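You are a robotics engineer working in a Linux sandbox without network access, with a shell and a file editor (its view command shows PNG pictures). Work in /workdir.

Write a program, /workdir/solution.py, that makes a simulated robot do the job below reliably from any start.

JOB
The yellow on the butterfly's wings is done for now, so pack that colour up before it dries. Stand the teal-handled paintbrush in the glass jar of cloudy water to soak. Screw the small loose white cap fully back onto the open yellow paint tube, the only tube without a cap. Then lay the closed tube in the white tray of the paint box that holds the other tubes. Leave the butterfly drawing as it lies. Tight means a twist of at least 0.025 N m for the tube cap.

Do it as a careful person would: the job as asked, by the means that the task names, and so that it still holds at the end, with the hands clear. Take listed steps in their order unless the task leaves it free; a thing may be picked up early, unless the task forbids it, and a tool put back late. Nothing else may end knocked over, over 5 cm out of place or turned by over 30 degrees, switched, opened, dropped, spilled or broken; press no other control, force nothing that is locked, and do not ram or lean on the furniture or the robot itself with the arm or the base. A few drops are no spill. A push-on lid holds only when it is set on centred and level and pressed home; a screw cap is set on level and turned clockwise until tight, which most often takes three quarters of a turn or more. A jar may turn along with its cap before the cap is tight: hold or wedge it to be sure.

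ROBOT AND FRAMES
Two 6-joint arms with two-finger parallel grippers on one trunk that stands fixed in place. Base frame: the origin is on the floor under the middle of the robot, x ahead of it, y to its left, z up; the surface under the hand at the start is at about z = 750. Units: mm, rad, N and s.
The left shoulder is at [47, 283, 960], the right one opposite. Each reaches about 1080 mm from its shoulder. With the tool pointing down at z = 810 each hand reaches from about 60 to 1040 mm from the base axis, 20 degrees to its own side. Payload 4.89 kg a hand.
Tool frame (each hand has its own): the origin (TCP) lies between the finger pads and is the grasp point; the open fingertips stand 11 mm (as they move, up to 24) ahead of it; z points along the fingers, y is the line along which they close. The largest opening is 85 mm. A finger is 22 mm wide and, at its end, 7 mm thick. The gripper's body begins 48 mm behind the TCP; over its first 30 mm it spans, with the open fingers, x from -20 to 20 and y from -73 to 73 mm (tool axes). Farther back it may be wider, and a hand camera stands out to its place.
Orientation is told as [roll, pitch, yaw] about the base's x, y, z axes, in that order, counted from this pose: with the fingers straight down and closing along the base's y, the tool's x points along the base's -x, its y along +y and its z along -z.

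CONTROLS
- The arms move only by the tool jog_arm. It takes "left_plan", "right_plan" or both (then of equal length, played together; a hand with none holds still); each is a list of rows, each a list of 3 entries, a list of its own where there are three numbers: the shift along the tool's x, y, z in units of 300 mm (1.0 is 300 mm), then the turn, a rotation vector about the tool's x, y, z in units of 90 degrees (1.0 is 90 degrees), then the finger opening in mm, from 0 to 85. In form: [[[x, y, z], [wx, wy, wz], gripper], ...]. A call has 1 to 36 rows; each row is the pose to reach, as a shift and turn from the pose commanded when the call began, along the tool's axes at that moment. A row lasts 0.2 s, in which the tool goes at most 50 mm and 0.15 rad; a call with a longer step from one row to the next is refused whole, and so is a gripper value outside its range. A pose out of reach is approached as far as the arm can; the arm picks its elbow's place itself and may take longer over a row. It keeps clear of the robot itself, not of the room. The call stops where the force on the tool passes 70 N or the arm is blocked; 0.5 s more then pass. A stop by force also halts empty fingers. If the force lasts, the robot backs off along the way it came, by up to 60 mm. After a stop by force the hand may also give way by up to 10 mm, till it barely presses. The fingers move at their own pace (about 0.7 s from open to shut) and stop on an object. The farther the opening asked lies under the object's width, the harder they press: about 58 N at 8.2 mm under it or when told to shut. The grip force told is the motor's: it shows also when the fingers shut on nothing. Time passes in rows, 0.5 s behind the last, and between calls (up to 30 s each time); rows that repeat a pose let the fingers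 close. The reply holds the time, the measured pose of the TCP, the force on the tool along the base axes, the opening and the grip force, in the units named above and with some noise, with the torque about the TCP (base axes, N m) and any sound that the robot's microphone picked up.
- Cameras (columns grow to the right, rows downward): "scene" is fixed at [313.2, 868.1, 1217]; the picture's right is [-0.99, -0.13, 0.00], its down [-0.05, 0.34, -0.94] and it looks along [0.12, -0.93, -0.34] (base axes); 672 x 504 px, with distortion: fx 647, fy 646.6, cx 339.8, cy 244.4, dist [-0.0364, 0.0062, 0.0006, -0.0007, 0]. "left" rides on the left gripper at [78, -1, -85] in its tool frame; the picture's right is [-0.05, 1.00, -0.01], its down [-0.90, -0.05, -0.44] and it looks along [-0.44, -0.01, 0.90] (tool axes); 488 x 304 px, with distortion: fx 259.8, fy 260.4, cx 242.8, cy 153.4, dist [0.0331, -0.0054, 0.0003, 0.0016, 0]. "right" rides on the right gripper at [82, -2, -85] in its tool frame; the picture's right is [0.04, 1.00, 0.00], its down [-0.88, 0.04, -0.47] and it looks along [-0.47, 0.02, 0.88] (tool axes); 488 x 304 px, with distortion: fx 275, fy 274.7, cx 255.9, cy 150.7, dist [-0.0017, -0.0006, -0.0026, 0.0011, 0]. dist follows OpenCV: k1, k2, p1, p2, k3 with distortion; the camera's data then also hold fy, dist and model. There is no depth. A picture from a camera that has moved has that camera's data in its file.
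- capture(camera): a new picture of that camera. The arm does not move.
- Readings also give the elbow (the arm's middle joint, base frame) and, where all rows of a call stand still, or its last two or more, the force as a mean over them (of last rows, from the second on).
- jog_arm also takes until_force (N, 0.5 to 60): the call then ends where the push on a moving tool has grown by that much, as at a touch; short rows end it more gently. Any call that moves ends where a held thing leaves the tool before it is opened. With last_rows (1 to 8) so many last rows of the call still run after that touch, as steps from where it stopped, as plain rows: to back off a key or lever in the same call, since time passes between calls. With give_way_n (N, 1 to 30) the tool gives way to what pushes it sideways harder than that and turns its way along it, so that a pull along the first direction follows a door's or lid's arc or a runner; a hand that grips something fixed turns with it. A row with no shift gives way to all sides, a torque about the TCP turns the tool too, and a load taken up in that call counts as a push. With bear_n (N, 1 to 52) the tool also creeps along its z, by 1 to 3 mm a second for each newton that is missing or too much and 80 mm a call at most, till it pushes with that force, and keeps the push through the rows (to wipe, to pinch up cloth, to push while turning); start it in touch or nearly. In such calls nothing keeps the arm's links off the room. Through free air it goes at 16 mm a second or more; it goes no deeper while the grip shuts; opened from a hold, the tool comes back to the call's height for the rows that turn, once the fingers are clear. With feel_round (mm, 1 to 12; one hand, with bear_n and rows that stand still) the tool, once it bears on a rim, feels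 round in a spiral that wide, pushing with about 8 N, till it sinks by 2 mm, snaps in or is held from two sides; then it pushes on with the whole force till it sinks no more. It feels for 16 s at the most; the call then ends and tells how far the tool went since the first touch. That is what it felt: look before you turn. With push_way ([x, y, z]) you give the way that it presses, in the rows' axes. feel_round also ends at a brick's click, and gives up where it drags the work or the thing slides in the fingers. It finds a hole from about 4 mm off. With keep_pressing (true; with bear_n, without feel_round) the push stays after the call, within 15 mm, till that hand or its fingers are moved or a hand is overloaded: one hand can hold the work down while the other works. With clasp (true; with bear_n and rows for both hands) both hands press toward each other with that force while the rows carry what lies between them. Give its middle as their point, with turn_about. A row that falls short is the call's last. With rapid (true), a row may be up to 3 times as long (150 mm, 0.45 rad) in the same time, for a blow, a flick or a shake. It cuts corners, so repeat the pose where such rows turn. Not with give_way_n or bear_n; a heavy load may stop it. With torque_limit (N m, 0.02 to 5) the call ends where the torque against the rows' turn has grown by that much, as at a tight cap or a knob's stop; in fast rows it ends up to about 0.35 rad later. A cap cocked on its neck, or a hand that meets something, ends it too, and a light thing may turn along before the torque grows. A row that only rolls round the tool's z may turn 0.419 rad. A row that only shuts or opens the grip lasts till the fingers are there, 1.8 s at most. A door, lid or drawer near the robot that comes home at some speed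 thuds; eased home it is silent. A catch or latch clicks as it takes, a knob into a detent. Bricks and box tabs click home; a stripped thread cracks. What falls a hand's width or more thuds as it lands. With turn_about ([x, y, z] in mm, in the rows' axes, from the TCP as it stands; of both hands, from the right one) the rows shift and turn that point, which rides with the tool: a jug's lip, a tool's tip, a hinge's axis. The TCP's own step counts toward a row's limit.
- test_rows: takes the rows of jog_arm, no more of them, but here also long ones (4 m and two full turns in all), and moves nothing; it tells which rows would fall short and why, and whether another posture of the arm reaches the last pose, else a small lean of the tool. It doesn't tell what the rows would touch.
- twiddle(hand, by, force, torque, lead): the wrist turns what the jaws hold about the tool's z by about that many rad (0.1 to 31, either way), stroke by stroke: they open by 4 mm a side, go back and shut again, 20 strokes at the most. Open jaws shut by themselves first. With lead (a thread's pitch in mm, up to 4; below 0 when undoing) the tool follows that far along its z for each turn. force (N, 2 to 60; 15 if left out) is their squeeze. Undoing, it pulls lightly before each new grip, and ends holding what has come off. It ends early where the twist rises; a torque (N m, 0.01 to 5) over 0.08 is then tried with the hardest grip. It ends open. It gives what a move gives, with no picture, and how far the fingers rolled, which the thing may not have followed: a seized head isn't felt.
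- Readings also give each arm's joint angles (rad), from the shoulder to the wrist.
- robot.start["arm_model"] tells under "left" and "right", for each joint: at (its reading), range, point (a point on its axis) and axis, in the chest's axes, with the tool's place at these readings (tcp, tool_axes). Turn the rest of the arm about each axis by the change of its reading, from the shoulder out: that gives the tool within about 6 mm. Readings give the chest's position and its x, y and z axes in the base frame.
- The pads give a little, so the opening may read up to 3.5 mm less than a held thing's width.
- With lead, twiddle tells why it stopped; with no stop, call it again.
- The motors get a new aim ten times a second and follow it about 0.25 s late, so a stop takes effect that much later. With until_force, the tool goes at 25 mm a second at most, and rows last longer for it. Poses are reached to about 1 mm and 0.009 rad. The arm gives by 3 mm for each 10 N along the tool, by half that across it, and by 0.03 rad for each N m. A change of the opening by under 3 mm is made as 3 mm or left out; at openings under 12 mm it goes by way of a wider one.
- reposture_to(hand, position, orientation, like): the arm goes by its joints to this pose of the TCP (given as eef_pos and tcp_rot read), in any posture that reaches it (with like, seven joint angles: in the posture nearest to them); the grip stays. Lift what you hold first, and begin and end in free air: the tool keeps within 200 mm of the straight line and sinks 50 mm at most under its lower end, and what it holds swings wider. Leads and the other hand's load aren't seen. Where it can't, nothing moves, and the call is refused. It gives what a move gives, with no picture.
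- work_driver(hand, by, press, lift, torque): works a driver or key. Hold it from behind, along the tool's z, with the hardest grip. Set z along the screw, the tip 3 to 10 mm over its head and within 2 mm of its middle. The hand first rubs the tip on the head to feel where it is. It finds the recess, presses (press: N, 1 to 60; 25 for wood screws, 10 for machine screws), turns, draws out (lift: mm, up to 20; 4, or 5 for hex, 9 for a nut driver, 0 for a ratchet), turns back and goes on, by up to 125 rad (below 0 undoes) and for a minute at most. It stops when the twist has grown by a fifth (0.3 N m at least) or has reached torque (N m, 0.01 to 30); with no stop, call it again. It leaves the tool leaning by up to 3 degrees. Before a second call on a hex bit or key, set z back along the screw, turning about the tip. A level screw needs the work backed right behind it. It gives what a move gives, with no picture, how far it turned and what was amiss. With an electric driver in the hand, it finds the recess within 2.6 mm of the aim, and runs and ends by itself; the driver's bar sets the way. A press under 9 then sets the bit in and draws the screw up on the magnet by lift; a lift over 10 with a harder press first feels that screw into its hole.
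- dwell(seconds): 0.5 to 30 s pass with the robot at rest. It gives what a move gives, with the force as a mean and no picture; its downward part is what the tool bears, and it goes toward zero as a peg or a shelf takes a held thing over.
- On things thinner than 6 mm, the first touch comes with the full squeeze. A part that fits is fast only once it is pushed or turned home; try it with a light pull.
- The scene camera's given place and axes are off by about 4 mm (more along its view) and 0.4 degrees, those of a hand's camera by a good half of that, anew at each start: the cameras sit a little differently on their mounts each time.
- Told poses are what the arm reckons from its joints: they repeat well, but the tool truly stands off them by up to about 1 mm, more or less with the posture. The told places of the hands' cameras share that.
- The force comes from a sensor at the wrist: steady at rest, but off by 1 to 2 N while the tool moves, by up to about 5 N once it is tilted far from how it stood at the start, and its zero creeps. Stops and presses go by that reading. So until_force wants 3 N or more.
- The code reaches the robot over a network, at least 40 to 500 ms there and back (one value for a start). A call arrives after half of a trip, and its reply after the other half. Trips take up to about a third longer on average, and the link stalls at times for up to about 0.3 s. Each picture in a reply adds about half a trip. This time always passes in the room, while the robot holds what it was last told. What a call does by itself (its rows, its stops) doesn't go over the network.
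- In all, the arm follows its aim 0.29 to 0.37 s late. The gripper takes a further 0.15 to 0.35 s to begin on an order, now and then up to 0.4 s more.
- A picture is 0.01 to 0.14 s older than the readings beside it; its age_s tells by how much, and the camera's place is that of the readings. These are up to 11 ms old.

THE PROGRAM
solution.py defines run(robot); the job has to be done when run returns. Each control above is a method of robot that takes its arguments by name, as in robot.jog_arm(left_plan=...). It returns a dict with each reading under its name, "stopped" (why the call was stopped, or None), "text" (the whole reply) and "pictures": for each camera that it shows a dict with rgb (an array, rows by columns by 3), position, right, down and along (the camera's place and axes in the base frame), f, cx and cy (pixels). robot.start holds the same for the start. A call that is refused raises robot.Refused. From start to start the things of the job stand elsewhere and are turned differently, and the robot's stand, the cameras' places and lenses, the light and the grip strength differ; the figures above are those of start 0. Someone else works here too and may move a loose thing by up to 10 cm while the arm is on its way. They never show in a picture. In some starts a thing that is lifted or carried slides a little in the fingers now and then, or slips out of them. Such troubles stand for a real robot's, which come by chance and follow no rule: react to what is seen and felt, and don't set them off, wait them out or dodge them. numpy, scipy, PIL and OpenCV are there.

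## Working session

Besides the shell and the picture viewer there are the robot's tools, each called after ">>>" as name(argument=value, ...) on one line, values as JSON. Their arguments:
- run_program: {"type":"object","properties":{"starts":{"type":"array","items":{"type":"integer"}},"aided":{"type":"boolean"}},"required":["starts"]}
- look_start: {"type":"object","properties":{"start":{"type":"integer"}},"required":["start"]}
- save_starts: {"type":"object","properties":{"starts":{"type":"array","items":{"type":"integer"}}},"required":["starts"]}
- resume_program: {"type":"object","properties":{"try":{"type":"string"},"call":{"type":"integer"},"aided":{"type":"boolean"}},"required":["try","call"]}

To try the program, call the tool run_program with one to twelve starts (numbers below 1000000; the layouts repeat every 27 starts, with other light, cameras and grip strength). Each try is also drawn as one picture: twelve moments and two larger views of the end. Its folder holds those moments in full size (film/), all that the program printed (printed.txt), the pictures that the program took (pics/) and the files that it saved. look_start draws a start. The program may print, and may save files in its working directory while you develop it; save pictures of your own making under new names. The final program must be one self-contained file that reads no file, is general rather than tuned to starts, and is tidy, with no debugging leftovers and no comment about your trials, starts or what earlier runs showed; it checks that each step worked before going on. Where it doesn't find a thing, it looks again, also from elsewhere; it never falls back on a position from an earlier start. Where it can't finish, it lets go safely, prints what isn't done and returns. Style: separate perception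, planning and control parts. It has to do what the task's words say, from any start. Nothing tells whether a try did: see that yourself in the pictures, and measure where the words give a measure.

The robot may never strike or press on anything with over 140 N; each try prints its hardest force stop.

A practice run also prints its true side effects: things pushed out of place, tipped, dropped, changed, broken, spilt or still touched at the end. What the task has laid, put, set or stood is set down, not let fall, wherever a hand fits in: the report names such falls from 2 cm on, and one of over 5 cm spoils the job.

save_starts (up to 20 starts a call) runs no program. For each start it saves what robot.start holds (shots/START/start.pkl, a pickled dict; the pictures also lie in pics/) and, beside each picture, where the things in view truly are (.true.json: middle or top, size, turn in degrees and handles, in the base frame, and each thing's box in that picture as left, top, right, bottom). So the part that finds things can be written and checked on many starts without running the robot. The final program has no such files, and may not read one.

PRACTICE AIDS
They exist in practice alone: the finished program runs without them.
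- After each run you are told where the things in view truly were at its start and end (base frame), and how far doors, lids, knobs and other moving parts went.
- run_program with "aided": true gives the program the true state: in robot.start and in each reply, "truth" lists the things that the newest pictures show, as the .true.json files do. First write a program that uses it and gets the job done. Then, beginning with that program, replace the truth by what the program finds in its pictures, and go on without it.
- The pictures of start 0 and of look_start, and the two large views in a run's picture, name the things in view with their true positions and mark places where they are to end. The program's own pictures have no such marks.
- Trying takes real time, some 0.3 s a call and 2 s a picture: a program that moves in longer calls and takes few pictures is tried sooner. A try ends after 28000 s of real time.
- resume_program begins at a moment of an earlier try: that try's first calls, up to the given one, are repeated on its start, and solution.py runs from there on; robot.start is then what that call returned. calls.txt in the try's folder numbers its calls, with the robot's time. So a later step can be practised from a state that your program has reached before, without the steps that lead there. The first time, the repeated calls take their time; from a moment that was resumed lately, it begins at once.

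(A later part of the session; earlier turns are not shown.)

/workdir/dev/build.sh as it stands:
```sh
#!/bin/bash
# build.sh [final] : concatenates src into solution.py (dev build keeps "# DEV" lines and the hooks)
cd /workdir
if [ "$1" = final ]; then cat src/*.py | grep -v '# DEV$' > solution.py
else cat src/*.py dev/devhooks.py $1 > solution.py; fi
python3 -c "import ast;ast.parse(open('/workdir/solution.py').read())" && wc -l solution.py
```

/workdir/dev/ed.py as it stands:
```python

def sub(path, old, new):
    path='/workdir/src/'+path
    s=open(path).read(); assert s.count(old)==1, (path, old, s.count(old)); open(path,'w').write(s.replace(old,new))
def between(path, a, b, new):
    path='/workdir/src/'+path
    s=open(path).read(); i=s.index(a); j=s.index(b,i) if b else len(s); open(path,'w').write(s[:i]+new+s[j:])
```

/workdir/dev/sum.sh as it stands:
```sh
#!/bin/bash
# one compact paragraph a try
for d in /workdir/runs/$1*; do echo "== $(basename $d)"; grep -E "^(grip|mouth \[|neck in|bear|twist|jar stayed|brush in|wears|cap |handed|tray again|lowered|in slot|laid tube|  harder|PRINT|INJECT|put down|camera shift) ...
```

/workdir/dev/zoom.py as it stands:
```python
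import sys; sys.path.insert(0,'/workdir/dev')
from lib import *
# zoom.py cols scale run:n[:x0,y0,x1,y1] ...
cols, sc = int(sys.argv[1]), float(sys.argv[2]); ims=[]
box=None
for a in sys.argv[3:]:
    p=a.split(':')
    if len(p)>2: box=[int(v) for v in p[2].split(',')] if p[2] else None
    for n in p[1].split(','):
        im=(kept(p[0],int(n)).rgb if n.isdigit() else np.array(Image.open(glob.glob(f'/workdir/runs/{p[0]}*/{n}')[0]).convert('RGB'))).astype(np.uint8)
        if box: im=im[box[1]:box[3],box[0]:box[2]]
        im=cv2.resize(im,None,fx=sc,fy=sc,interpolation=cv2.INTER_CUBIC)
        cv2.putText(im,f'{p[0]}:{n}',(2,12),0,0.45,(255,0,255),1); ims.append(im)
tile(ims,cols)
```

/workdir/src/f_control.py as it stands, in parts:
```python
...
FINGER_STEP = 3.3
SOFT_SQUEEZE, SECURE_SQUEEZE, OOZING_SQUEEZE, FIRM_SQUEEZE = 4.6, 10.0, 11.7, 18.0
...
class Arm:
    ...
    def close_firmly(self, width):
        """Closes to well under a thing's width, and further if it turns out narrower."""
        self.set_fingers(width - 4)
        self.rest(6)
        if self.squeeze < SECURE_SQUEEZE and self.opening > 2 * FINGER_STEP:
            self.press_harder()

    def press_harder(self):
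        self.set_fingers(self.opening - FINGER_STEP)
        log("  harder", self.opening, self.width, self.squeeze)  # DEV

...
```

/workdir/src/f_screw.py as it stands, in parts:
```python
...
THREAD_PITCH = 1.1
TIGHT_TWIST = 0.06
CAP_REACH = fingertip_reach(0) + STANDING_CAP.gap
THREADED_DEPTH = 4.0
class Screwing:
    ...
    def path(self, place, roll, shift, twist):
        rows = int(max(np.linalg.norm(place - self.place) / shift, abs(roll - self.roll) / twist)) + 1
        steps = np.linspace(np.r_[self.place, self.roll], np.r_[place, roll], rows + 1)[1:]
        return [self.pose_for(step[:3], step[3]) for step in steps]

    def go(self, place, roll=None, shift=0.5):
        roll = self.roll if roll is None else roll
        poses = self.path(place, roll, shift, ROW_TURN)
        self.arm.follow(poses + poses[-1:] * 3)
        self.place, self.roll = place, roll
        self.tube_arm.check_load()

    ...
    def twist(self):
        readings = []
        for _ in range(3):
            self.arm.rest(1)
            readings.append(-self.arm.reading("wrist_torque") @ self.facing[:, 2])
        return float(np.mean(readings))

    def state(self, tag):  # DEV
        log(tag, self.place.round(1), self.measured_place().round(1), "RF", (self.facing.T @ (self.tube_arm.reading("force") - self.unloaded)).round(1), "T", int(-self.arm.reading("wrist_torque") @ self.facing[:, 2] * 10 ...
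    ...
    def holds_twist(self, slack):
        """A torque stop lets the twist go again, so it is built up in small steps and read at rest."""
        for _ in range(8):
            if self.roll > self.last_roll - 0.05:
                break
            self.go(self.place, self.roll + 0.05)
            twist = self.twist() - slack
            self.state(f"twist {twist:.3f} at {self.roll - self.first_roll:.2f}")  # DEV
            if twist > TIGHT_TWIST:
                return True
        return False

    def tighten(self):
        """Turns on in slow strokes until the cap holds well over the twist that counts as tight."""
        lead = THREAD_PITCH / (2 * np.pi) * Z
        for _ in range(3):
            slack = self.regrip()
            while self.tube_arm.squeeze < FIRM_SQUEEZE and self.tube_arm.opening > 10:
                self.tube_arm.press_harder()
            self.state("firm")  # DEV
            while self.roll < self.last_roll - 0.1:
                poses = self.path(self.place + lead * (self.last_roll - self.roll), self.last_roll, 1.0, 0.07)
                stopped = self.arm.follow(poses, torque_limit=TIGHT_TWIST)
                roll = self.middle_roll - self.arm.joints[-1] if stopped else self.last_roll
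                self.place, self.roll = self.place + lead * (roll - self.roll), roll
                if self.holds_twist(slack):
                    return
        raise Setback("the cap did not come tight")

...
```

>>> run_program(starts=[54,56,58,59,60,61,62,65])

```text
start 54: the program ran to its end; ended at 491 s after 245 calls; force stops 0; side effects: none; picture: runs/033_start54/film.png
truly, at the start (base frame, mm): teal paintbrush middle [572.0, 170.0, 754.0], turned 177.0 degrees; water jar middle [472.0, 248.0, 796.0], turned -57.0 degrees; lemon yellow paint tube middle [489.0, -71.0, 755.0], turned -94.0 degrees; moulded tube tray middle [859.0, -420.0, 757.0], turned -97.0 degrees; butterfly drawing middle [807.0, -180.0, 751.0], its own corners [[672.0, -58.0, 751.0], [647.0, -267.0, 751.0], [942.0, -302.0, 751.0], [967.0, -94.0, 751.0]], 100% lying open; paint-stained palette middle [659.0, -405.0, 759.0], turned -79.0 degrees; tube cap middle [792.0, -339.0, 760.0], turned 83.0 degrees; tube cap middle [789.0, -356.0, 760.0], turned 83.0 degrees; tube cap middle [786.0, -373.0, 760.0], turned 83.0 degrees; tube cap middle [785.0, -390.0, 760.0], turned 83.0 degrees; eraser middle [661.0, 123.0, 756.0], turned -21.0 degrees; tube cap middle [782.0, -407.0, 760.0], turned 83.0 degrees; tube cap middle [781.0, -424.0, 760.0], turned 83.0 degrees; crimson lake paint tube middle [828.0, -343.0, 760.0], turned 83.0 degrees; scarlet lake paint tube middle [825.0, -360.0, 760.0], turned 83.0 degrees; burnt sienna paint tube middle [822.0, -377.0, 760.0], turned 83.0 degrees
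truly, at the end (base frame, mm): teal paintbrush middle [469.0, 270.0, 838.0], turned 163.0 degrees; water jar middle [472.0, 248.0, 796.0], turned -57.0 degrees; lemon yellow paint tube middle [911.0, -353.0, 759.0], turned 83.0 degrees; moulded tube tray middle [859.0, -420.0, 757.0], turned -97.0 degrees; butterfly drawing middle [807.0, -180.0, 751.0], its own corners [[672.0, -58.0, 751.0], [647.0, -267.0, 751.0], [942.0, -302.0, 751.0], [967.0, -94.0, 751.0]], 100% lying open; paint-stained palette middle [659.0, -405.0, 759.0], turned -79.0 degrees; mixing dish middle [695.0, -569.0, 761.0], turned -130.0 degrees; ruler middle [756.0, 425.0, 752.0], turned 17.0 degrees; colour test sheet middle [739.0, 229.0, 751.0], its own corners [[634.0, 304.0, 751.0], [633.0, 156.0, 751.0], [843.0, 155.0, 751.0], [844.0, 303.0, 751.0]], 100% lying open; tube cap middle [782.0, -407.0, 760.0], turned 83.0 degrees

start 56: the program ran to its end; ended at 562 s after 321 calls; force stops 0; side effects: none; picture: runs/033_start56/film.png
truly, at the start (base frame, mm): teal paintbrush middle [501.0, 250.0, 754.0], turned -175.0 degrees; water jar middle [365.0, 330.0, 797.0], turned 100.0 degrees; lemon yellow paint tube middle [452.0, -2.0, 756.0], turned -89.0 degrees; moulded tube tray middle [868.0, -293.0, 758.0], turned -89.0 degrees; butterfly drawing middle [783.0, -64.0, 751.0], its own corners [[632.0, 38.0, 752.0], [637.0, -172.0, 752.0], [934.0, -166.0, 752.0], [929.0, 44.0, 752.0]], 100% lying open; eraser middle [543.0, 175.0, 756.0], turned -64.0 degrees; colour test sheet middle [658.0, 332.0, 751.0], its own corners [[544.0, 392.0, 752.0], [564.0, 245.0, 752.0], [772.0, 273.0, 752.0], [752.0, 420.0, 752.0]], 100% lying open; tube cap middle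 [458.0, -102.0, 757.0], turned -45.0 degrees; paint-stained palette middle [677.0, -315.0, 759.0], turned -63.0 degrees; sketching pencil middle [697.0, 144.0, 754.0], turned -93.0 degrees; tube cap middle [790.0, -240.0, 760.0], turned 91.0 degrees; tube cap middle [791.0, -223.0, 760.0], turned 91.0 degrees
truly, at the end (base frame, mm): teal paintbrush middle [359.0, 352.0, 839.0], turned 179.0 degrees; water jar middle [365.0, 330.0, 797.0], turned 100.0 degrees; lemon yellow paint tube middle [909.0, -220.0, 761.0], turned 91.0 degrees; moulded tube tray middle [868.0, -293.0, 758.0], turned -89.0 degrees; butterfly drawing middle [783.0, -64.0, 751.0], its own corners [[632.0, 38.0, 752.0], [637.0, -172.0, 752.0], [934.0, -166.0, 752.0], [929.0, 44.0, 752.0]], 100% lying open; colour test sheet middle [658.0, 332.0, 751.0], its own corners [[544.0, 392.0, 752.0], [564.0, 245.0, 752.0], [772.0, 273.0, 752.0], [752.0, 420.0, 752.0]], 100% lying open; eraser middle [543.0, 175.0, 756.0], turned -64.0 degrees; paint-stained palette middle [677.0, -315.0, 759.0], turned -63.0 degrees; ruler middle [706.0, 512.0, 752.0], turned 29.0 degrees; mixing dish middle [739.0, -507.0, 761.0], turned -120.0 degrees; cotton rag middle [660.0, -631.0, 756.0], its own corners [[576.0, -592.0, 752.0], [580.0, -695.0, 771.0], [723.0, -634.0, 765.0], [738.0, -561.0, 752.0]], 53% lying open

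start 58: the program ran to its end; ended at 489 s after 242 calls; force stops 0; side effects: none; picture: runs/033_start58/film.png
truly, at the start (base frame, mm): teal paintbrush middle [545.0, 237.0, 756.0], turned -175.0 degrees; water jar middle [414.0, 106.0, 798.0], turned 10.0 degrees; lemon yellow paint tube middle [495.0, -15.0, 757.0], turned -89.0 degrees; moulded tube tray middle [910.0, -307.0, 759.0], turned -89.0 degrees; butterfly drawing middle [826.0, -77.0, 753.0], its own corners [[676.0, 25.0, 753.0], [680.0, -185.0, 753.0], [976.0, -180.0, 753.0], [973.0, 30.0, 753.0]], 100% lying open; paint-stained palette middle [712.0, -326.0, 761.0], turned -77.0 degrees; mixing dish middle [722.0, -497.0, 763.0], turned -65.0 degrees; eraser middle [649.0, 203.0, 758.0], turned -112.0 degrees; tube cap middle [835.0, -373.0, 762.0], turned 91.0 degrees; tube cap middle [834.0, -356.0, 762.0], turned 91.0 degrees; tube cap middle [834.0, -339.0, 762.0], turned 91.0 degrees; tube cap middle [834.0, -322.0, 762.0], turned 91.0 degrees; tube cap middle [833.0, -305.0, 762.0], turned 91.0 degrees; tube cap middle [833.0, -288.0, 762.0], turned 91.0 degrees; empty zinc white paint tube middle [871.0, -373.0, 761.0], turned 91.0 degrees; tube cap middle [832.0, -271.0, 762.0], turned 91.0 degrees
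truly, at the end (base frame, mm): teal paintbrush middle [406.0, 127.0, 840.0], turned -171.0 degrees; water jar middle [414.0, 106.0, 798.0], turned 10.0 degrees; lemon yellow paint tube middle [952.0, -234.0, 762.0], turned 91.0 degrees; moulded tube tray middle [910.0, -307.0, 759.0], turned -89.0 degrees; butterfly drawing middle [826.0, -77.0, 753.0], its own corners [[676.0, 25.0, 753.0], [680.0, -185.0, 753.0], [976.0, -180.0, 753.0], [973.0, 30.0, 753.0]], 100% lying open; colour test sheet middle [702.0, 319.0, 753.0], its own corners [[588.0, 379.0, 753.0], [608.0, 232.0, 753.0], [816.0, 259.0, 753.0], [797.0, 406.0, 753.0]], 100% lying open; eraser middle [649.0, 203.0, 758.0], turned -112.0 degrees; paint-stained palette middle [712.0, -326.0, 761.0], turned -77.0 degrees; ruler middle [706.0, 498.0, 754.0], turned 14.0 degrees; mixing dish middle [722.0, -497.0, 763.0], turned -65.0 degrees

start 59: the program ran to its end; ended at 709 s after 352 calls; force stops 0; side effects: none; picture: runs/033_start59/film.png
truly, at the start (base frame, mm): teal paintbrush middle [563.0, 177.0, 753.0], turned -6.0 degrees; water jar middle [504.0, 404.0, 796.0], turned 39.0 degrees; lemon yellow paint tube middle [488.0, -68.0, 755.0], turned -98.0 degrees; moulded tube tray middle [858.0, -414.0, 757.0], turned -97.0 degrees; butterfly drawing middle [808.0, -175.0, 750.0], its own corners [[673.0, -52.0, 751.0], [647.0, -261.0, 751.0], [942.0, -297.0, 751.0], [968.0, -89.0, 751.0]], 100% lying open; colour test sheet middle [740.0, 235.0, 750.0], its own corners [[636.0, 310.0, 751.0], [635.0, 162.0, 751.0], [845.0, 160.0, 751.0], [846.0, 308.0, 751.0]], 100% lying open; tube cap middle [504.0, -166.0, 756.0], turned -138.0 degrees; eraser middle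 [637.0, 89.0, 755.0], turned -105.0 degrees; ruler middle [777.0, 429.0, 752.0], turned -14.0 degrees
truly, at the end (base frame, mm): teal paintbrush middle [503.0, 427.0, 838.0], turned 0.0 degrees; water jar middle [504.0, 404.0, 796.0], turned 39.0 degrees; lemon yellow paint tube middle [909.0, -348.0, 761.0], turned 85.0 degrees; moulded tube tray middle [858.0, -414.0, 757.0], turned -97.0 degrees; butterfly drawing middle [808.0, -175.0, 750.0], its own corners [[673.0, -52.0, 751.0], [647.0, -261.0, 751.0], [942.0, -297.0, 751.0], [968.0, -89.0, 751.0]], 100% lying open; paint-stained palette middle [666.0, -400.0, 759.0], turned -139.0 degrees; mixing dish middle [705.0, -585.0, 761.0], turned -84.0 degrees; tube cap middle [782.0, -401.0, 759.0], turned 83.0 degrees; tube cap middle [778.0, -435.0, 759.0], turned 83.0 degrees; tube cap middle [781.0, -418.0, 759.0], turned 83.0 degrees
Setback: the cap is not in the fingers.

start 60: the program ran to its end; ended at 481 s after 266 calls; force stops 0; side effects: none; picture: runs/033_start60/film.png
truly, at the start (base frame, mm): teal paintbrush middle [506.0, 215.0, 750.0], turned 2.0 degrees; water jar middle [293.0, 386.0, 792.0], turned 1.0 degrees; lemon yellow paint tube middle [455.0, -37.0, 751.0], turned -92.0 degrees; moulded tube tray middle [860.0, -340.0, 753.0], turned -91.0 degrees; butterfly drawing middle [783.0, -108.0, 747.0], its own corners [[635.0, -1.0, 747.0], [633.0, -211.0, 747.0], [930.0, -214.0, 747.0], [932.0, -4.0, 747.0]], 100% lying open; paint-stained palette middle [660.0, -353.0, 755.0], turned -49.0 degrees; tube cap middle [783.0, -301.0, 756.0], turned 89.0 degrees; tube cap middle [784.0, -284.0, 756.0], turned 89.0 degrees; tube cap middle [784.0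, -318.0, 756.0], turned 89.0 degrees; tube cap middle [783.0, -335.0, 756.0], turned 89.0 degrees; tube cap middle [785.0, -267.0, 756.0], turned 89.0 degrees; tube cap middle [784.0, -352.0, 756.0], turned 89.0 degrees; tube cap middle [783.0, -370.0, 756.0], turned 89.0 degrees; tube cap middle [782.0, -387.0, 756.0], turned 89.0 degrees; tube cap middle [783.0, -404.0, 756.0], turned 89.0 degrees; orange paint tube middle [819.0, -336.0, 755.0], turned 89.0 degrees
truly, at the end (base frame, mm): teal paintbrush middle [283.0, 407.0, 835.0], turned 94.0 degrees; water jar middle [293.0, 386.0, 792.0], turned 1.0 degrees; lemon yellow paint tube middle [903.0, -268.0, 756.0], turned 91.0 degrees; moulded tube tray middle [860.0, -340.0, 753.0], turned -91.0 degrees; butterfly drawing middle [783.0, -108.0, 747.0], its own corners [[635.0, -1.0, 747.0], [633.0, -211.0, 747.0], [930.0, -214.0, 747.0], [932.0, -4.0, 747.0]], 100% lying open; paint-stained palette middle [660.0, -353.0, 755.0], turned -49.0 degrees; mixing dish middle [642.0, -525.0, 757.0], turned -101.0 degrees; eraser middle [567.0, 174.0, 752.0], turned -96.0 degrees; colour test sheet middle [670.0, 292.0, 747.0], its own corners [[558.0, 355.0, 747.0], [573.0, 208.0, 747.0], [782.0, 229.0, 747.0], [767.0, 376.0, 747.0]], 100% lying open; tube cap middle [782.0, -387.0, 756.0], turned 89.0 degrees; tube cap middle [783.0, -370.0, 756.0], turned 89.0 degrees; tube cap middle [783.0, -404.0, 756.0], turned 89.0 degrees; tube cap middle [784.0, -353.0, 756.0], turned 89.0 degrees

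start 61: the program ran to its end; ended at 473 s after 256 calls; force stops 0; side effects: none; picture: runs/033_start61/film.png
truly, at the start (base frame, mm): teal paintbrush middle [539.0, 216.0, 753.0], turned 178.0 degrees; water jar middle [361.0, 265.0, 796.0], turned -38.0 degrees; lemon yellow paint tube middle [457.0, -29.0, 754.0], turned -97.0 degrees; moulded tube tray middle [833.0, -370.0, 757.0], turned -96.0 degrees; butterfly drawing middle [778.0, -131.0, 750.0], its own corners [[641.0, -11.0, 751.0], [619.0, -220.0, 751.0], [914.0, -251.0, 751.0], [936.0, -42.0, 751.0]], 100% lying open; eraser middle [599.0, 165.0, 755.0], turned -78.0 degrees; colour test sheet middle [703.0, 278.0, 750.0], its own corners [[598.0, 351.0, 751.0], [599.0, 203.0, 751.0], [809.0, 204.0, 751.0], [808.0, 352.0, 751.0]], 100% lying open; paint-stained palette middle [635.0, -376.0, 758.0], turned -135.0 degrees; sketching pencil middle [718.0, 86.0, 753.0], turned -101.0 degrees; tube cap middle [762.0, -307.0, 759.0], turned 84.0 degrees; tube cap middle [765.0, -290.0, 759.0], turned 84.0 degrees; tube cap middle [760.0, -324.0, 759.0], turned 84.0 degrees; tube cap middle [759.0, -341.0, 759.0], turned 84.0 degrees; tube cap middle [756.0, -358.0, 759.0], turned 84.0 degrees; tube cap middle [465.0, -136.0, 756.0], turned -127.0 degrees; tube cap middle [755.0, -375.0, 759.0], turned 84.0 degrees
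truly, at the end (base frame, mm): teal paintbrush middle [354.0, 286.0, 838.0], turned -161.0 degrees; water jar middle [361.0, 265.0, 796.0], turned -38.0 degrees; lemon yellow paint tube middle [882.0, -301.0, 759.0], turned 87.0 degrees; moulded tube tray middle [833.0, -370.0, 757.0], turned -96.0 degrees; butterfly drawing middle [778.0, -131.0, 750.0], its own corners [[641.0, -11.0, 751.0], [619.0, -220.0, 751.0], [914.0, -251.0, 751.0], [936.0, -42.0, 751.0]], 100% lying open; paint-stained palette middle [635.0, -376.0, 758.0], turned -135.0 degrees; eraser middle [599.0, 165.0, 755.0], turned -78.0 degrees; colour test sheet middle [703.0, 278.0, 750.0], its own corners [[598.0, 351.0, 751.0], [599.0, 203.0, 751.0], [809.0, 204.0, 751.0], [808.0, 352.0, 751.0]], 100% lying open; mixing dish middle [687.0, -552.0, 760.0], turned -49.0 degrees; tube cap middle [751.0, -409.0, 759.0], turned 84.0 degrees; tube cap middle [753.0, -392.0, 759.0], turned 84.0 degrees; tube cap middle [750.0, -426.0, 759.0], turned 84.0 degrees; tube cap middle [755.0, -375.0, 759.0], turned 84.0 degrees; tube cap middle [756.0, -358.0, 759.0], turned 84.0 degrees; tube cap middle [759.0, -341.0, 759.0], turned 84.0 degrees; tube cap middle [760.0, -324.0, 759.0], turned 84.0 degrees

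start 62: the program ran to its end; ended at 441 s after 240 calls; force stops 0; side effects: none; picture: runs/033_start62/film.png
truly, at the start (base frame, mm): teal paintbrush middle [497.0, 246.0, 757.0], turned -176.0 degrees; water jar middle [359.0, 227.0, 800.0], turned 98.0 degrees; lemon yellow paint tube middle [445.0, -6.0, 758.0], turned -90.0 degrees; moulded tube tray middle [856.0, -304.0, 761.0], turned -90.0 degrees; butterfly drawing middle [776.0, -73.0, 754.0], its own corners [[627.0, 32.0, 755.0], [628.0, -178.0, 755.0], [925.0, -177.0, 755.0], [924.0, 33.0, 755.0]], 100% lying open; paint-stained palette middle [653.0, -317.0, 762.0], turned -114.0 degrees; tube cap middle [779.0, -266.0, 763.0], turned 90.0 degrees; tube cap middle [779.0, -249.0, 763.0], turned 90.0 degrees; tube cap middle [780.0, -283.0, 763.0], turned 90.0 degrees; tube cap middle [780.0, -232.0, 763.0], turned 90.0 degrees; tube cap middle [779.0, -301.0, 763.0], turned 90.0 degrees; tube cap middle [780.0, -318.0, 763.0], turned 90.0 degrees; tube cap middle [780.0, -335.0, 763.0], turned 90.0 degrees; tube cap middle [779.0, -352.0, 763.0], turned 90.0 degrees; orange paint tube middle [816.0, -300.0, 763.0], turned 90.0 degrees; burnt sienna paint tube middle [815.0, -266.0, 763.0], turned 90.0 degrees
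truly, at the end (base frame, mm): teal paintbrush middle [347.0, 247.0, 842.0], turned 131.0 degrees; water jar middle [359.0, 227.0, 800.0], turned 98.0 degrees; lemon yellow paint tube middle [900.0, -232.0, 764.0], turned 90.0 degrees; moulded tube tray middle [856.0, -304.0, 761.0], turned -90.0 degrees; butterfly drawing middle [776.0, -73.0, 754.0], its own corners [[627.0, 32.0, 755.0], [628.0, -178.0, 755.0], [925.0, -177.0, 755.0], [924.0, 33.0, 755.0]], 100% lying open; paint-stained palette middle [653.0, -317.0, 762.0], turned -114.0 degrees; colour test sheet middle [658.0, 325.0, 754.0], its own corners [[545.0, 387.0, 755.0], [562.0, 240.0, 755.0], [771.0, 264.0, 755.0], [753.0, 411.0, 755.0]], 100% lying open; eraser middle [632.0, 210.0, 759.0], turned -113.0 degrees; mixing dish middle [666.0, -515.0, 764.0], turned -114.0 degrees; cotton rag middle [642.0, -638.0, 759.0], its own corners [[560.0, -597.0, 755.0], [562.0, -701.0, 774.0], [706.0, -642.0, 768.0], [721.0, -569.0, 755.0]], 53% lying open; tube cap middle [780.0, -369.0, 763.0], turned 90.0 degrees; tube cap middle [779.0, -352.0, 763.0], turned 90.0 degrees; tube cap middle [780.0, -335.0, 763.0], turned 90.0 degrees

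start 65: the program ran to its end; ended at 430 s after 242 calls; force stops 0; side effects: none; picture: runs/033_start65/film.png
truly, at the start (base frame, mm): teal paintbrush middle [512.0, 305.0, 747.0], turned 5.0 degrees; water jar middle [377.0, 304.0, 790.0], turned 21.0 degrees; lemon yellow paint tube middle [476.0, 51.0, 748.0], turned -88.0 degrees; moulded tube tray middle [901.0, -226.0, 751.0], turned -87.0 degrees; butterfly drawing middle [809.0, 1.0, 744.0], its own corners [[655.0, 98.0, 745.0], [666.0, -112.0, 745.0], [963.0, -96.0, 745.0], [952.0, 114.0, 745.0]], 100% lying open; eraser middle [571.0, 246.0, 749.0], turned -19.0 degrees; colour test sheet middle [671.0, 393.0, 744.0], its own corners [[555.0, 448.0, 745.0], [580.0, 302.0, 745.0], [787.0, 337.0, 745.0], [762.0, 483.0, 745.0]], 100% lying open; sketching pencil middle [716.0, 206.0, 747.0], turned -91.0 degrees; tube cap middle [505.0, -41.0, 750.0], turned -139.0 degrees; paint-stained palette middle [713.0, -243.0, 752.0], turned -145.0 degrees; stone paperweight middle [780.0, 532.0, 757.0], turned -76.0 degrees; ruler middle [691.0, 597.0, 745.0], turned 16.0 degrees
truly, at the end (base frame, mm): teal paintbrush middle [372.0, 326.0, 832.0], turned 94.0 degrees; water jar middle [377.0, 304.0, 790.0], turned 21.0 degrees; lemon yellow paint tube middle [940.0, -151.0, 754.0], turned 93.0 degrees; moulded tube tray middle [901.0, -226.0, 751.0], turned -87.0 degrees; butterfly drawing middle [809.0, 1.0, 744.0], its own corners [[655.0, 98.0, 745.0], [666.0, -112.0, 745.0], [963.0, -96.0, 745.0], [952.0, 114.0, 745.0]], 100% lying open; eraser middle [571.0, 246.0, 749.0], turned -19.0 degrees; colour test sheet middle [671.0, 393.0, 744.0], its own corners [[555.0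, 448.0, 745.0], [580.0, 302.0, 745.0], [787.0, 337.0, 745.0], [762.0, 483.0, 745.0]], 100% lying open; mixing dish middle [692.0, -410.0, 754.0], turned -44.0 degrees; paint-stained palette middle [713.0, -243.0, 752.0], turned -145.0 degrees; cotton rag middle [704.0, -570.0, 749.0], its own corners [[620.0, -534.0, 744.0], [627.0, -637.0, 764.0], [768.0, -571.0, 758.0], [780.0, -497.0, 745.0]], 53% lying open; sketching pencil middle [716.0, 206.0, 747.0], turned -91.0 degrees; ruler middle [691.0, 597.0, 745.0], turned 16.0 degrees
```

```bash
cd /workdir && dev/sum.sh 033 | sed -E 's/\[[0-9]+ t=[0-9.]+\] row [0-9] \(right hand\): LEFT[^;]*;/L;/g; s/put down \[[^]]*, ([0-9.]+)\] \[[^]]*\]/pd\1/g; s/cap upright s=0.00;//g; s/lowered \[[^]]*\]/low/' | cut -c1-900; cat dev/drips.py | head -30
```

```text
== 033_start54
brush 6.8/91.9;tube 15.6/5.4;cap 10.3/56.6;m[-0.51, 0.01, -0.27];n[-18.52, 0.05, 17.28];b3.2;b3.4;b3.6;harder 11.45 13.70 17.50;harder 8.15 12.90 37.50;T0.052@3.73;T0.091@3.78;pd26.17;tube 14.4/9.8;low 14.40 9.20 [-0.1, 0.0, -0.2] 0.00;laid tube s=0.85;in slot 1.71 0.51 -0.05;
== 033_start56
brush 6.8/19.5;tube 15.6/4.9;cap 10.5/37.4;m[0.08, -0.03, -0.37];n[-19.09, -0.0, 16.94];b0.3;b0.4;b0.8;m[0.09, 0.1, 0.08];n[-18.95, -0.08, 19.6];b0.8;b3.3;b3.6;harder 11.00 13.60 11.80;harder 7.70 12.90 27.20;T-0.021@4.67;T0.025@4.72;T0.057@4.77;T0.063@4.82;pd31.47;tube 15.6/5.7;low 15.60 5.70 [-0.1, 0.1, -0.1] 0.00;laid tube s=0.84;in slot 2.04 1.04 0.03;
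== 033_start58
brush 6.7/64.9;tube 15.7/5.0;cap 9.9/38.5;m[-0.3, -0.17, 1.47];n[-18.12, -0.39, 16.82];b-1.3;b1.5;b1.6;harder 11.00 14.40 21.30;T0.051@4.36;T0.106@4.41;pd23.87;tube 15.7/5.3;low 15.70 5.00 [0.3, 0.2, 1.7] 0.00;laid tube s=0.83;in slot 2.27 0.27 -0.03;
== 033_start59
brush 6.7/87.0;tube 15.9/5.7;cap 10.4/53.7;[96 t=186.2] heard: thud row 9 (left hand): LEFT| w 5.50 15.90 f 0.00 4.50;harder 2.70 3.50 0.00;PRINT Setback: the cap is not in the fingers.;pd24.37;cap lying s=0.00;cap 10.7/51.1;handed 9.30 27.40 [1.6, 3.1, -0.8];pd31.07;tube 15.9/5.3;cap 10.4/54.4;m[0.86, 0.02, -0.55];n[-19.26, -0.1, 17.1];b2.3;b2.9;b3.2;harder 11.90 15.10 21.90;T0.066@3.62;pd24.27;tube 15.9/5.8;low 15.90 5.50 [1.1, 1.0, 0.2] 0.00;laid tube s=0.83;in slot 1.32 0.14 0.01;
== 033_start60
brush 6.8/35.2;tube 15.6/4.7;cap 10.0/20.9;m[0.27, -0.01, 0.25];n[-18.05, 0.08, 15.63];b3.5;b3.7;b4.2;harder 10.55 14.80 13.50;harder 7.25 13.70 22.50;T0.037@3.83;T0.085@3.88;pd24.27;tube 14.8/6.3;low 14.80 6.60 [0.6, -0.1, 0.5] 0.00;laid tube s=0.83;in slot 1.76 1.17 -0.05;
== 033_start61
brush 6.9/47.5;tube 15.5/8.1;cap 10.6/27.5;m[-1.26, -0.53, -0.84];n[-19.15, 0.46, 16.54];b1.8;b1.9;b2.1;harder 11.90 15.20 16.20;harder 8.60 14.50 29.80;T-0.005@3.63;T0.054@3.68;T0.055@3.73;T0.054@3.78;T0.024@3.83;T0.032@3.88;T0.040@3.93;T0.063@3.98;pd24.17;tube 15.5/7.0;low 15.50 7.30 [-0.1, 0.2, 0.2] 0.00;laid tube s=0.89;in slot 0.36 1.88 0.01;
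== 033_start62
brush 6.7/22.6;tube 15.9/5.1;cap 9.9/42.9;m[-0.7, -0.02, -0.65];n[-17.48, 0.25, 17.08];b2.8;b3.0;b3.2;harder 11.00 14.80 18.00;T0.058@3.59;T0.122@3.64;pd24.17;tube 15.7/5.3;low 15.70 3.60 [-0.1, -0.1, 0.7] 0.00;laid tube s=0.84;in slot 3.50 0.69 -0.00;
== 033_start65
brush 6.8/75.0;tube 16.0/5.1;cap 10.4/44.3;m[-0.59, 0.02, -0.51];n[-17.92, 0.67, 18.29];b3.0;b3.0;b3.8;harder 11.45 14.80 23.60;T0.057@3.62;T0.135@3.67;pd24.67;tube 16.0/5.1;low 15.70 5.10 [-0.4, 0.5, 0.7] 0.00;laid tube s=0.84;in slot 3.77 0.11 0.01;
import sys; sys.path.insert(0,'/workdir/dev')
from lib import *; from views import *
# yellow area (mm2) on the table near the work places, in the last tube survey of each try
last={}
for run,n,l in views(r'survey tube <',sys.argv[1]): last[run]=(n,l)
for run,(n,l) in last.items():
    m=re.search(r'<\[(.*)\] (.*)d s=(.*)>',l); p=S.Pose(np.array(eval(m[1])),np.radians(float(m[2])))
    v=kept(run,n); v.hide(p.place(S.box_corners((-12,32),(-11,11),(0,14))))
    P=S.patch((380,515),(-260,100),p.point[2],2)
    g=re.search(r'grip tube \S+ \S+ (\S+)',open(f'/workdir/runs/{run}/log.txt').read())
    print(run[1:].replace('_start','/'),g and g[1],'N',4*int((v.sample(v.yellow*v.clear,P)>0.4).sum()),end='; ')
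```

```bash
cd /workdir && for s in 61 56; do grep -E "^(regrip|firm|twist)|torque grew" runs/033_start$s/log.txt | cut -c1-125; done; grep -E "^(regrip|firm|twist)|torque grew" runs/031_start36/log.txt | cut -c1-125; n=$(grep -A1 "^twist" runs/033_start61/log.txt | tail -1 | sed -E 's/[^0-9]*([0-9]+).*/\1/');  m=$(grep -A1 "^twist" runs/033_start56/log.txt | tail -1 | sed -E 's/[^0-9]*([0-9]+).*/\1/'); k=$(grep -A1 "^twist" runs/033_start54/log.txt | tail -1 | sed -E 's/[^0-9]*([0-9]+).*/\1/');  j=$(grep -A1 "^twist" runs/033_start65/log.txt | tail -1 | sed -E 's/[^0-9]*([0-9]+).*/\1/'); python3 dev/zoom.py 4 2 033_start61:$n:190,90,320,290 033_start56:$m:190,90,320,290 033_start54:$k:190,90,320,290 033_start65:$j:190,90,320,290
```

```text
regrip [0.0, 0.0, 4.2] [-0.3, 0.1, 4.1] RF [-0.1, 0.5, 0.3] T -26 15.50 8.00 10.90 31.20
firm [0.0, 0.0, 4.2] [-0.3, 0.1, 4.1] RF [-0.5, 0.4, 0.5] T -49 14.50 29.80 10.90 31.30
   [170 t=333.7] stopped in row 19 (left hand): the torque grew by the amount asked; the commanded pose is now the measured o
twist -0.005 at 3.63 [0.0, 0.0, 4.9] [0.5, 0.0, 4.9] RF [-2.1, -0.5, 1.2] T -39 14.50 29.50 10.60 31.40
twist 0.054 at 3.68 [0.0, 0.0, 4.9] [0.5, -0.2, 4.9] RF [-2.2, -0.7, 0.9] T 9 14.50 29.50 10.60 30.60
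twist 0.055 at 3.73 [0.0, 0.0, 4.9] [0.3, 0.3, 4.6] RF [-2.5, 1.1, 0.2] T 18 14.50 29.80 10.60 30.90
twist 0.054 at 3.78 [0.0, 0.0, 4.9] [0.6, 0.2, 4.7] RF [-1.3, 1.3, -0.0] T 13 14.50 29.50 10.60 30.80
twist 0.024 at 3.83 [0.0, 0.0, 4.9] [0.6, -0.1, 4.7] RF [-1.0, 0.9, 0.2] T -8 14.50 29.40 10.60 29.50
twist 0.032 at 3.88 [0.0, 0.0, 4.9] [0.2, -0.1, 4.7] RF [-2.4, 0.5, 0.7] T 0 14.50 29.60 9.90 29.60
twist 0.040 at 3.93 [0.0, 0.0, 4.9] [0.6, -0.1, 4.6] RF [-1.4, 0.7, 0.7] T 5 14.50 30.00 9.90 29.30
twist 0.063 at 3.98 [0.0, 0.0, 4.9] [0.0, 0.3, 4.5] RF [-2.1, 1.8, -0.2] T 31 14.50 30.10 9.90 28.70
regrip [0.0, 0.0, 5.2] [0.3, 0.3, 5.9] RF [0.3, 0.2, -0.1] T -4 15.30 3.10 10.90 24.00
firm [0.0, 0.0, 5.2] [0.3, 0.3, 5.9] RF [0.1, -0.3, -0.3] T -9 12.90 27.20 10.90 23.70
   [245 t=441.5] stopped in row 32 (left hand): the torque grew by the amount asked; the commanded pose is now the measured o
twist -0.021 at 4.67 [0.0, 0.0, 6.0] [0.0, -0.3, 6.2] RF [-0.3, 0.3, -0.3] T -31 12.90 25.80 10.90 23.90
twist 0.025 at 4.72 [0.0, 0.0, 6.0] [0.1, -0.3, 6.2] RF [0.2, 0.4, -0.2] T 8 12.90 25.70 10.90 24.20
twist 0.057 at 4.77 [0.0, 0.0, 6.0] [0.1, -0.3, 6.2] RF [-0.4, 0.5, -0.4] T 48 12.20 25.40 10.90 23.30
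twist 0.063 at 4.82 [0.0, 0.0, 6.0] [0.1, -0.3, 6.2] RF [0.0, 0.0, -0.4] T 49 12.20 25.10 10.90 23.60
regrip [0.0, 0.0, 5.2] [0.1, -1.0, 4.9] RF [0.2, 0.7, -0.8] T -4 15.90 3.80 10.00 33.80
firm [0.0, 0.0, 5.2] [0.2, -0.9, 5.0] RF [0.0, 0.2, -0.8] T -13 14.40 33.50 10.00 34.10
   [255 t=502.2] stopped in row 29 (left hand): the torque grew by the amount asked; the commanded pose is now the measured o
twist -0.018 at 4.39 [0.0, 0.0, 6.0] [0.4, -0.3, 5.9] RF [-1.3, 1.3, -1.3] T -30 14.40 34.30 10.00 32.40
twist 0.047 at 4.44 [0.0, 0.0, 6.0] [0.3, -0.3, 5.9] RF [-1.3, 1.3, -1.1] T 36 14.40 34.30 10.00 32.70
twist 0.051 at 4.49 [0.0, 0.0, 6.0] [0.3, -0.4, 5.7] RF [-0.7, 1.1, -0.0] T 40 14.40 34.40 10.00 33.40
twist 0.040 at 4.54 [0.0, 0.0, 6.0] [0.3, -0.5, 5.4] RF [-1.1, 0.6, 0.6] T 31 14.40 34.30 9.60 32.40
twist 0.093 at 4.59 [0.0, 0.0, 6.0] [0.6, -0.3, 5.5] RF [-1.0, 1.6, 1.8] T 80 14.40 34.20 9.60 32.30
```

View /tmp/a.png

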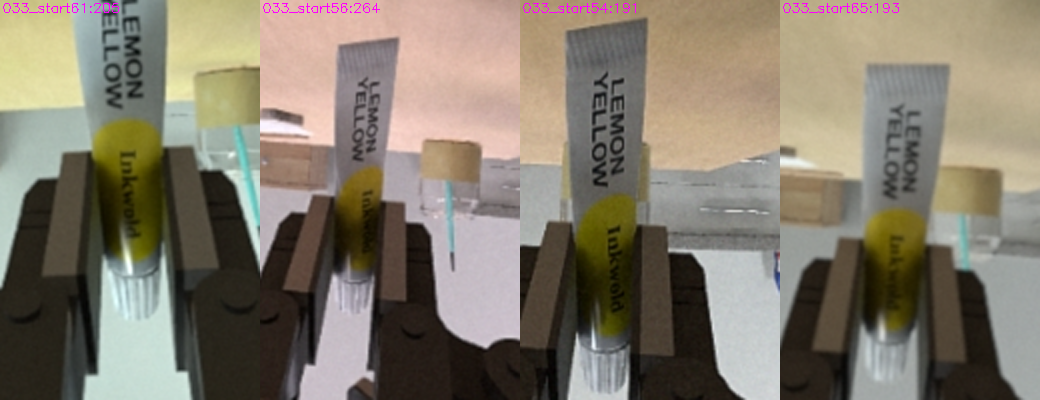

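```bash
cd /workdir && cat > /tmp/e.py <<'EOF'
import sys; sys.path.insert(0,'/workdir/dev')
from ed import *
between('f_screw.py','''        for _ in range(8):
            if self.roll > self.last_roll - 0.05:''','    def tighten','''        twists = []
        while len(twists) < 8 and self.roll < self.last_roll - 0.05:
            self.go(self.place, self.roll + 0.05)
            twists.append(self.twist() - slack)
            self.state(f"twist {twists[-1]:.3f} at {self.roll - self.first_roll:.2f}")  # DEV
            if twists[-1] > TIGHT_TWIST:
                return True
        return sum(twist > SLIPPING_TWIST for twist in twists) >= 3

''')
sub('f_screw.py','''TIGHT_TWIST = 0.06
''','''# Tight is 0.025 N m. The hand aims well above that, and settles for less only where the pads slip first.
TIGHT_TWIST, SLIPPING_TWIST = 0.06, 0.043
''')
sub('f_screw.py','''            while self.tube_arm.squeeze < FIRM_SQUEEZE and self.tube_arm.opening > 10:
                self.tube_arm.press_harder()
''','''            self.arm.firm_up(2 * FIRM_SQUEEZE, 2)
            self.tube_arm.firm_up(FIRM_SQUEEZE, 6.7)
''')
sub('f_control.py','''        if self.squeeze < SECURE_SQUEEZE and self.opening > 2 * FINGER_STEP:
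            self.press_harder()
''','''        self.firm_up(SECURE_SQUEEZE, 6)

    def firm_up(self, squeeze, least_opening):
        while self.squeeze < squeeze and self.opening - FINGER_STEP > least_opening:
            self.press_harder()
''')
EOF
python3 /tmp/e.py; dev/build.sh; sed -n '/def holds_twist/,/def withdraw/p' src/f_screw.py
```

```text
1798 solution.py
    def holds_twist(self, slack):
        """A torque stop lets the twist go again, so it is built up in small steps and read at rest."""
        twists = []
        while len(twists) < 8 and self.roll < self.last_roll - 0.05:
            self.go(self.place, self.roll + 0.05)
            twists.append(self.twist() - slack)
            self.state(f"twist {twists[-1]:.3f} at {self.roll - self.first_roll:.2f}")  # DEV
            if twists[-1] > TIGHT_TWIST:
                return True
        return sum(twist > SLIPPING_TWIST for twist in twists) >= 3

    def tighten(self):
        """Turns on in slow strokes until the cap holds well over the twist that counts as tight."""
        lead = THREAD_PITCH / (2 * np.pi) * Z
        for _ in range(3):
            slack = self.regrip()
            self.arm.firm_up(2 * FIRM_SQUEEZE, 2)
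            self.tube_arm.firm_up(FIRM_SQUEEZE, 6.7)
            self.state("firm")  # DEV
            while self.roll < self.last_roll - 0.1:
                poses = self.path(self.place + lead * (self.last_roll - self.roll), self.last_roll, 1.0, 0.07)
                stopped = self.arm.follow(poses, torque_limit=TIGHT_TWIST)
                roll = self.middle_roll - self.arm.joints[-1] if stopped else self.last_roll
                self.place, self.roll = self.place + lead * (roll - self.roll), roll
                if self.holds_twist(slack):
                    return
        raise Setback("the cap did not come tight")

    def withdraw(self):
```

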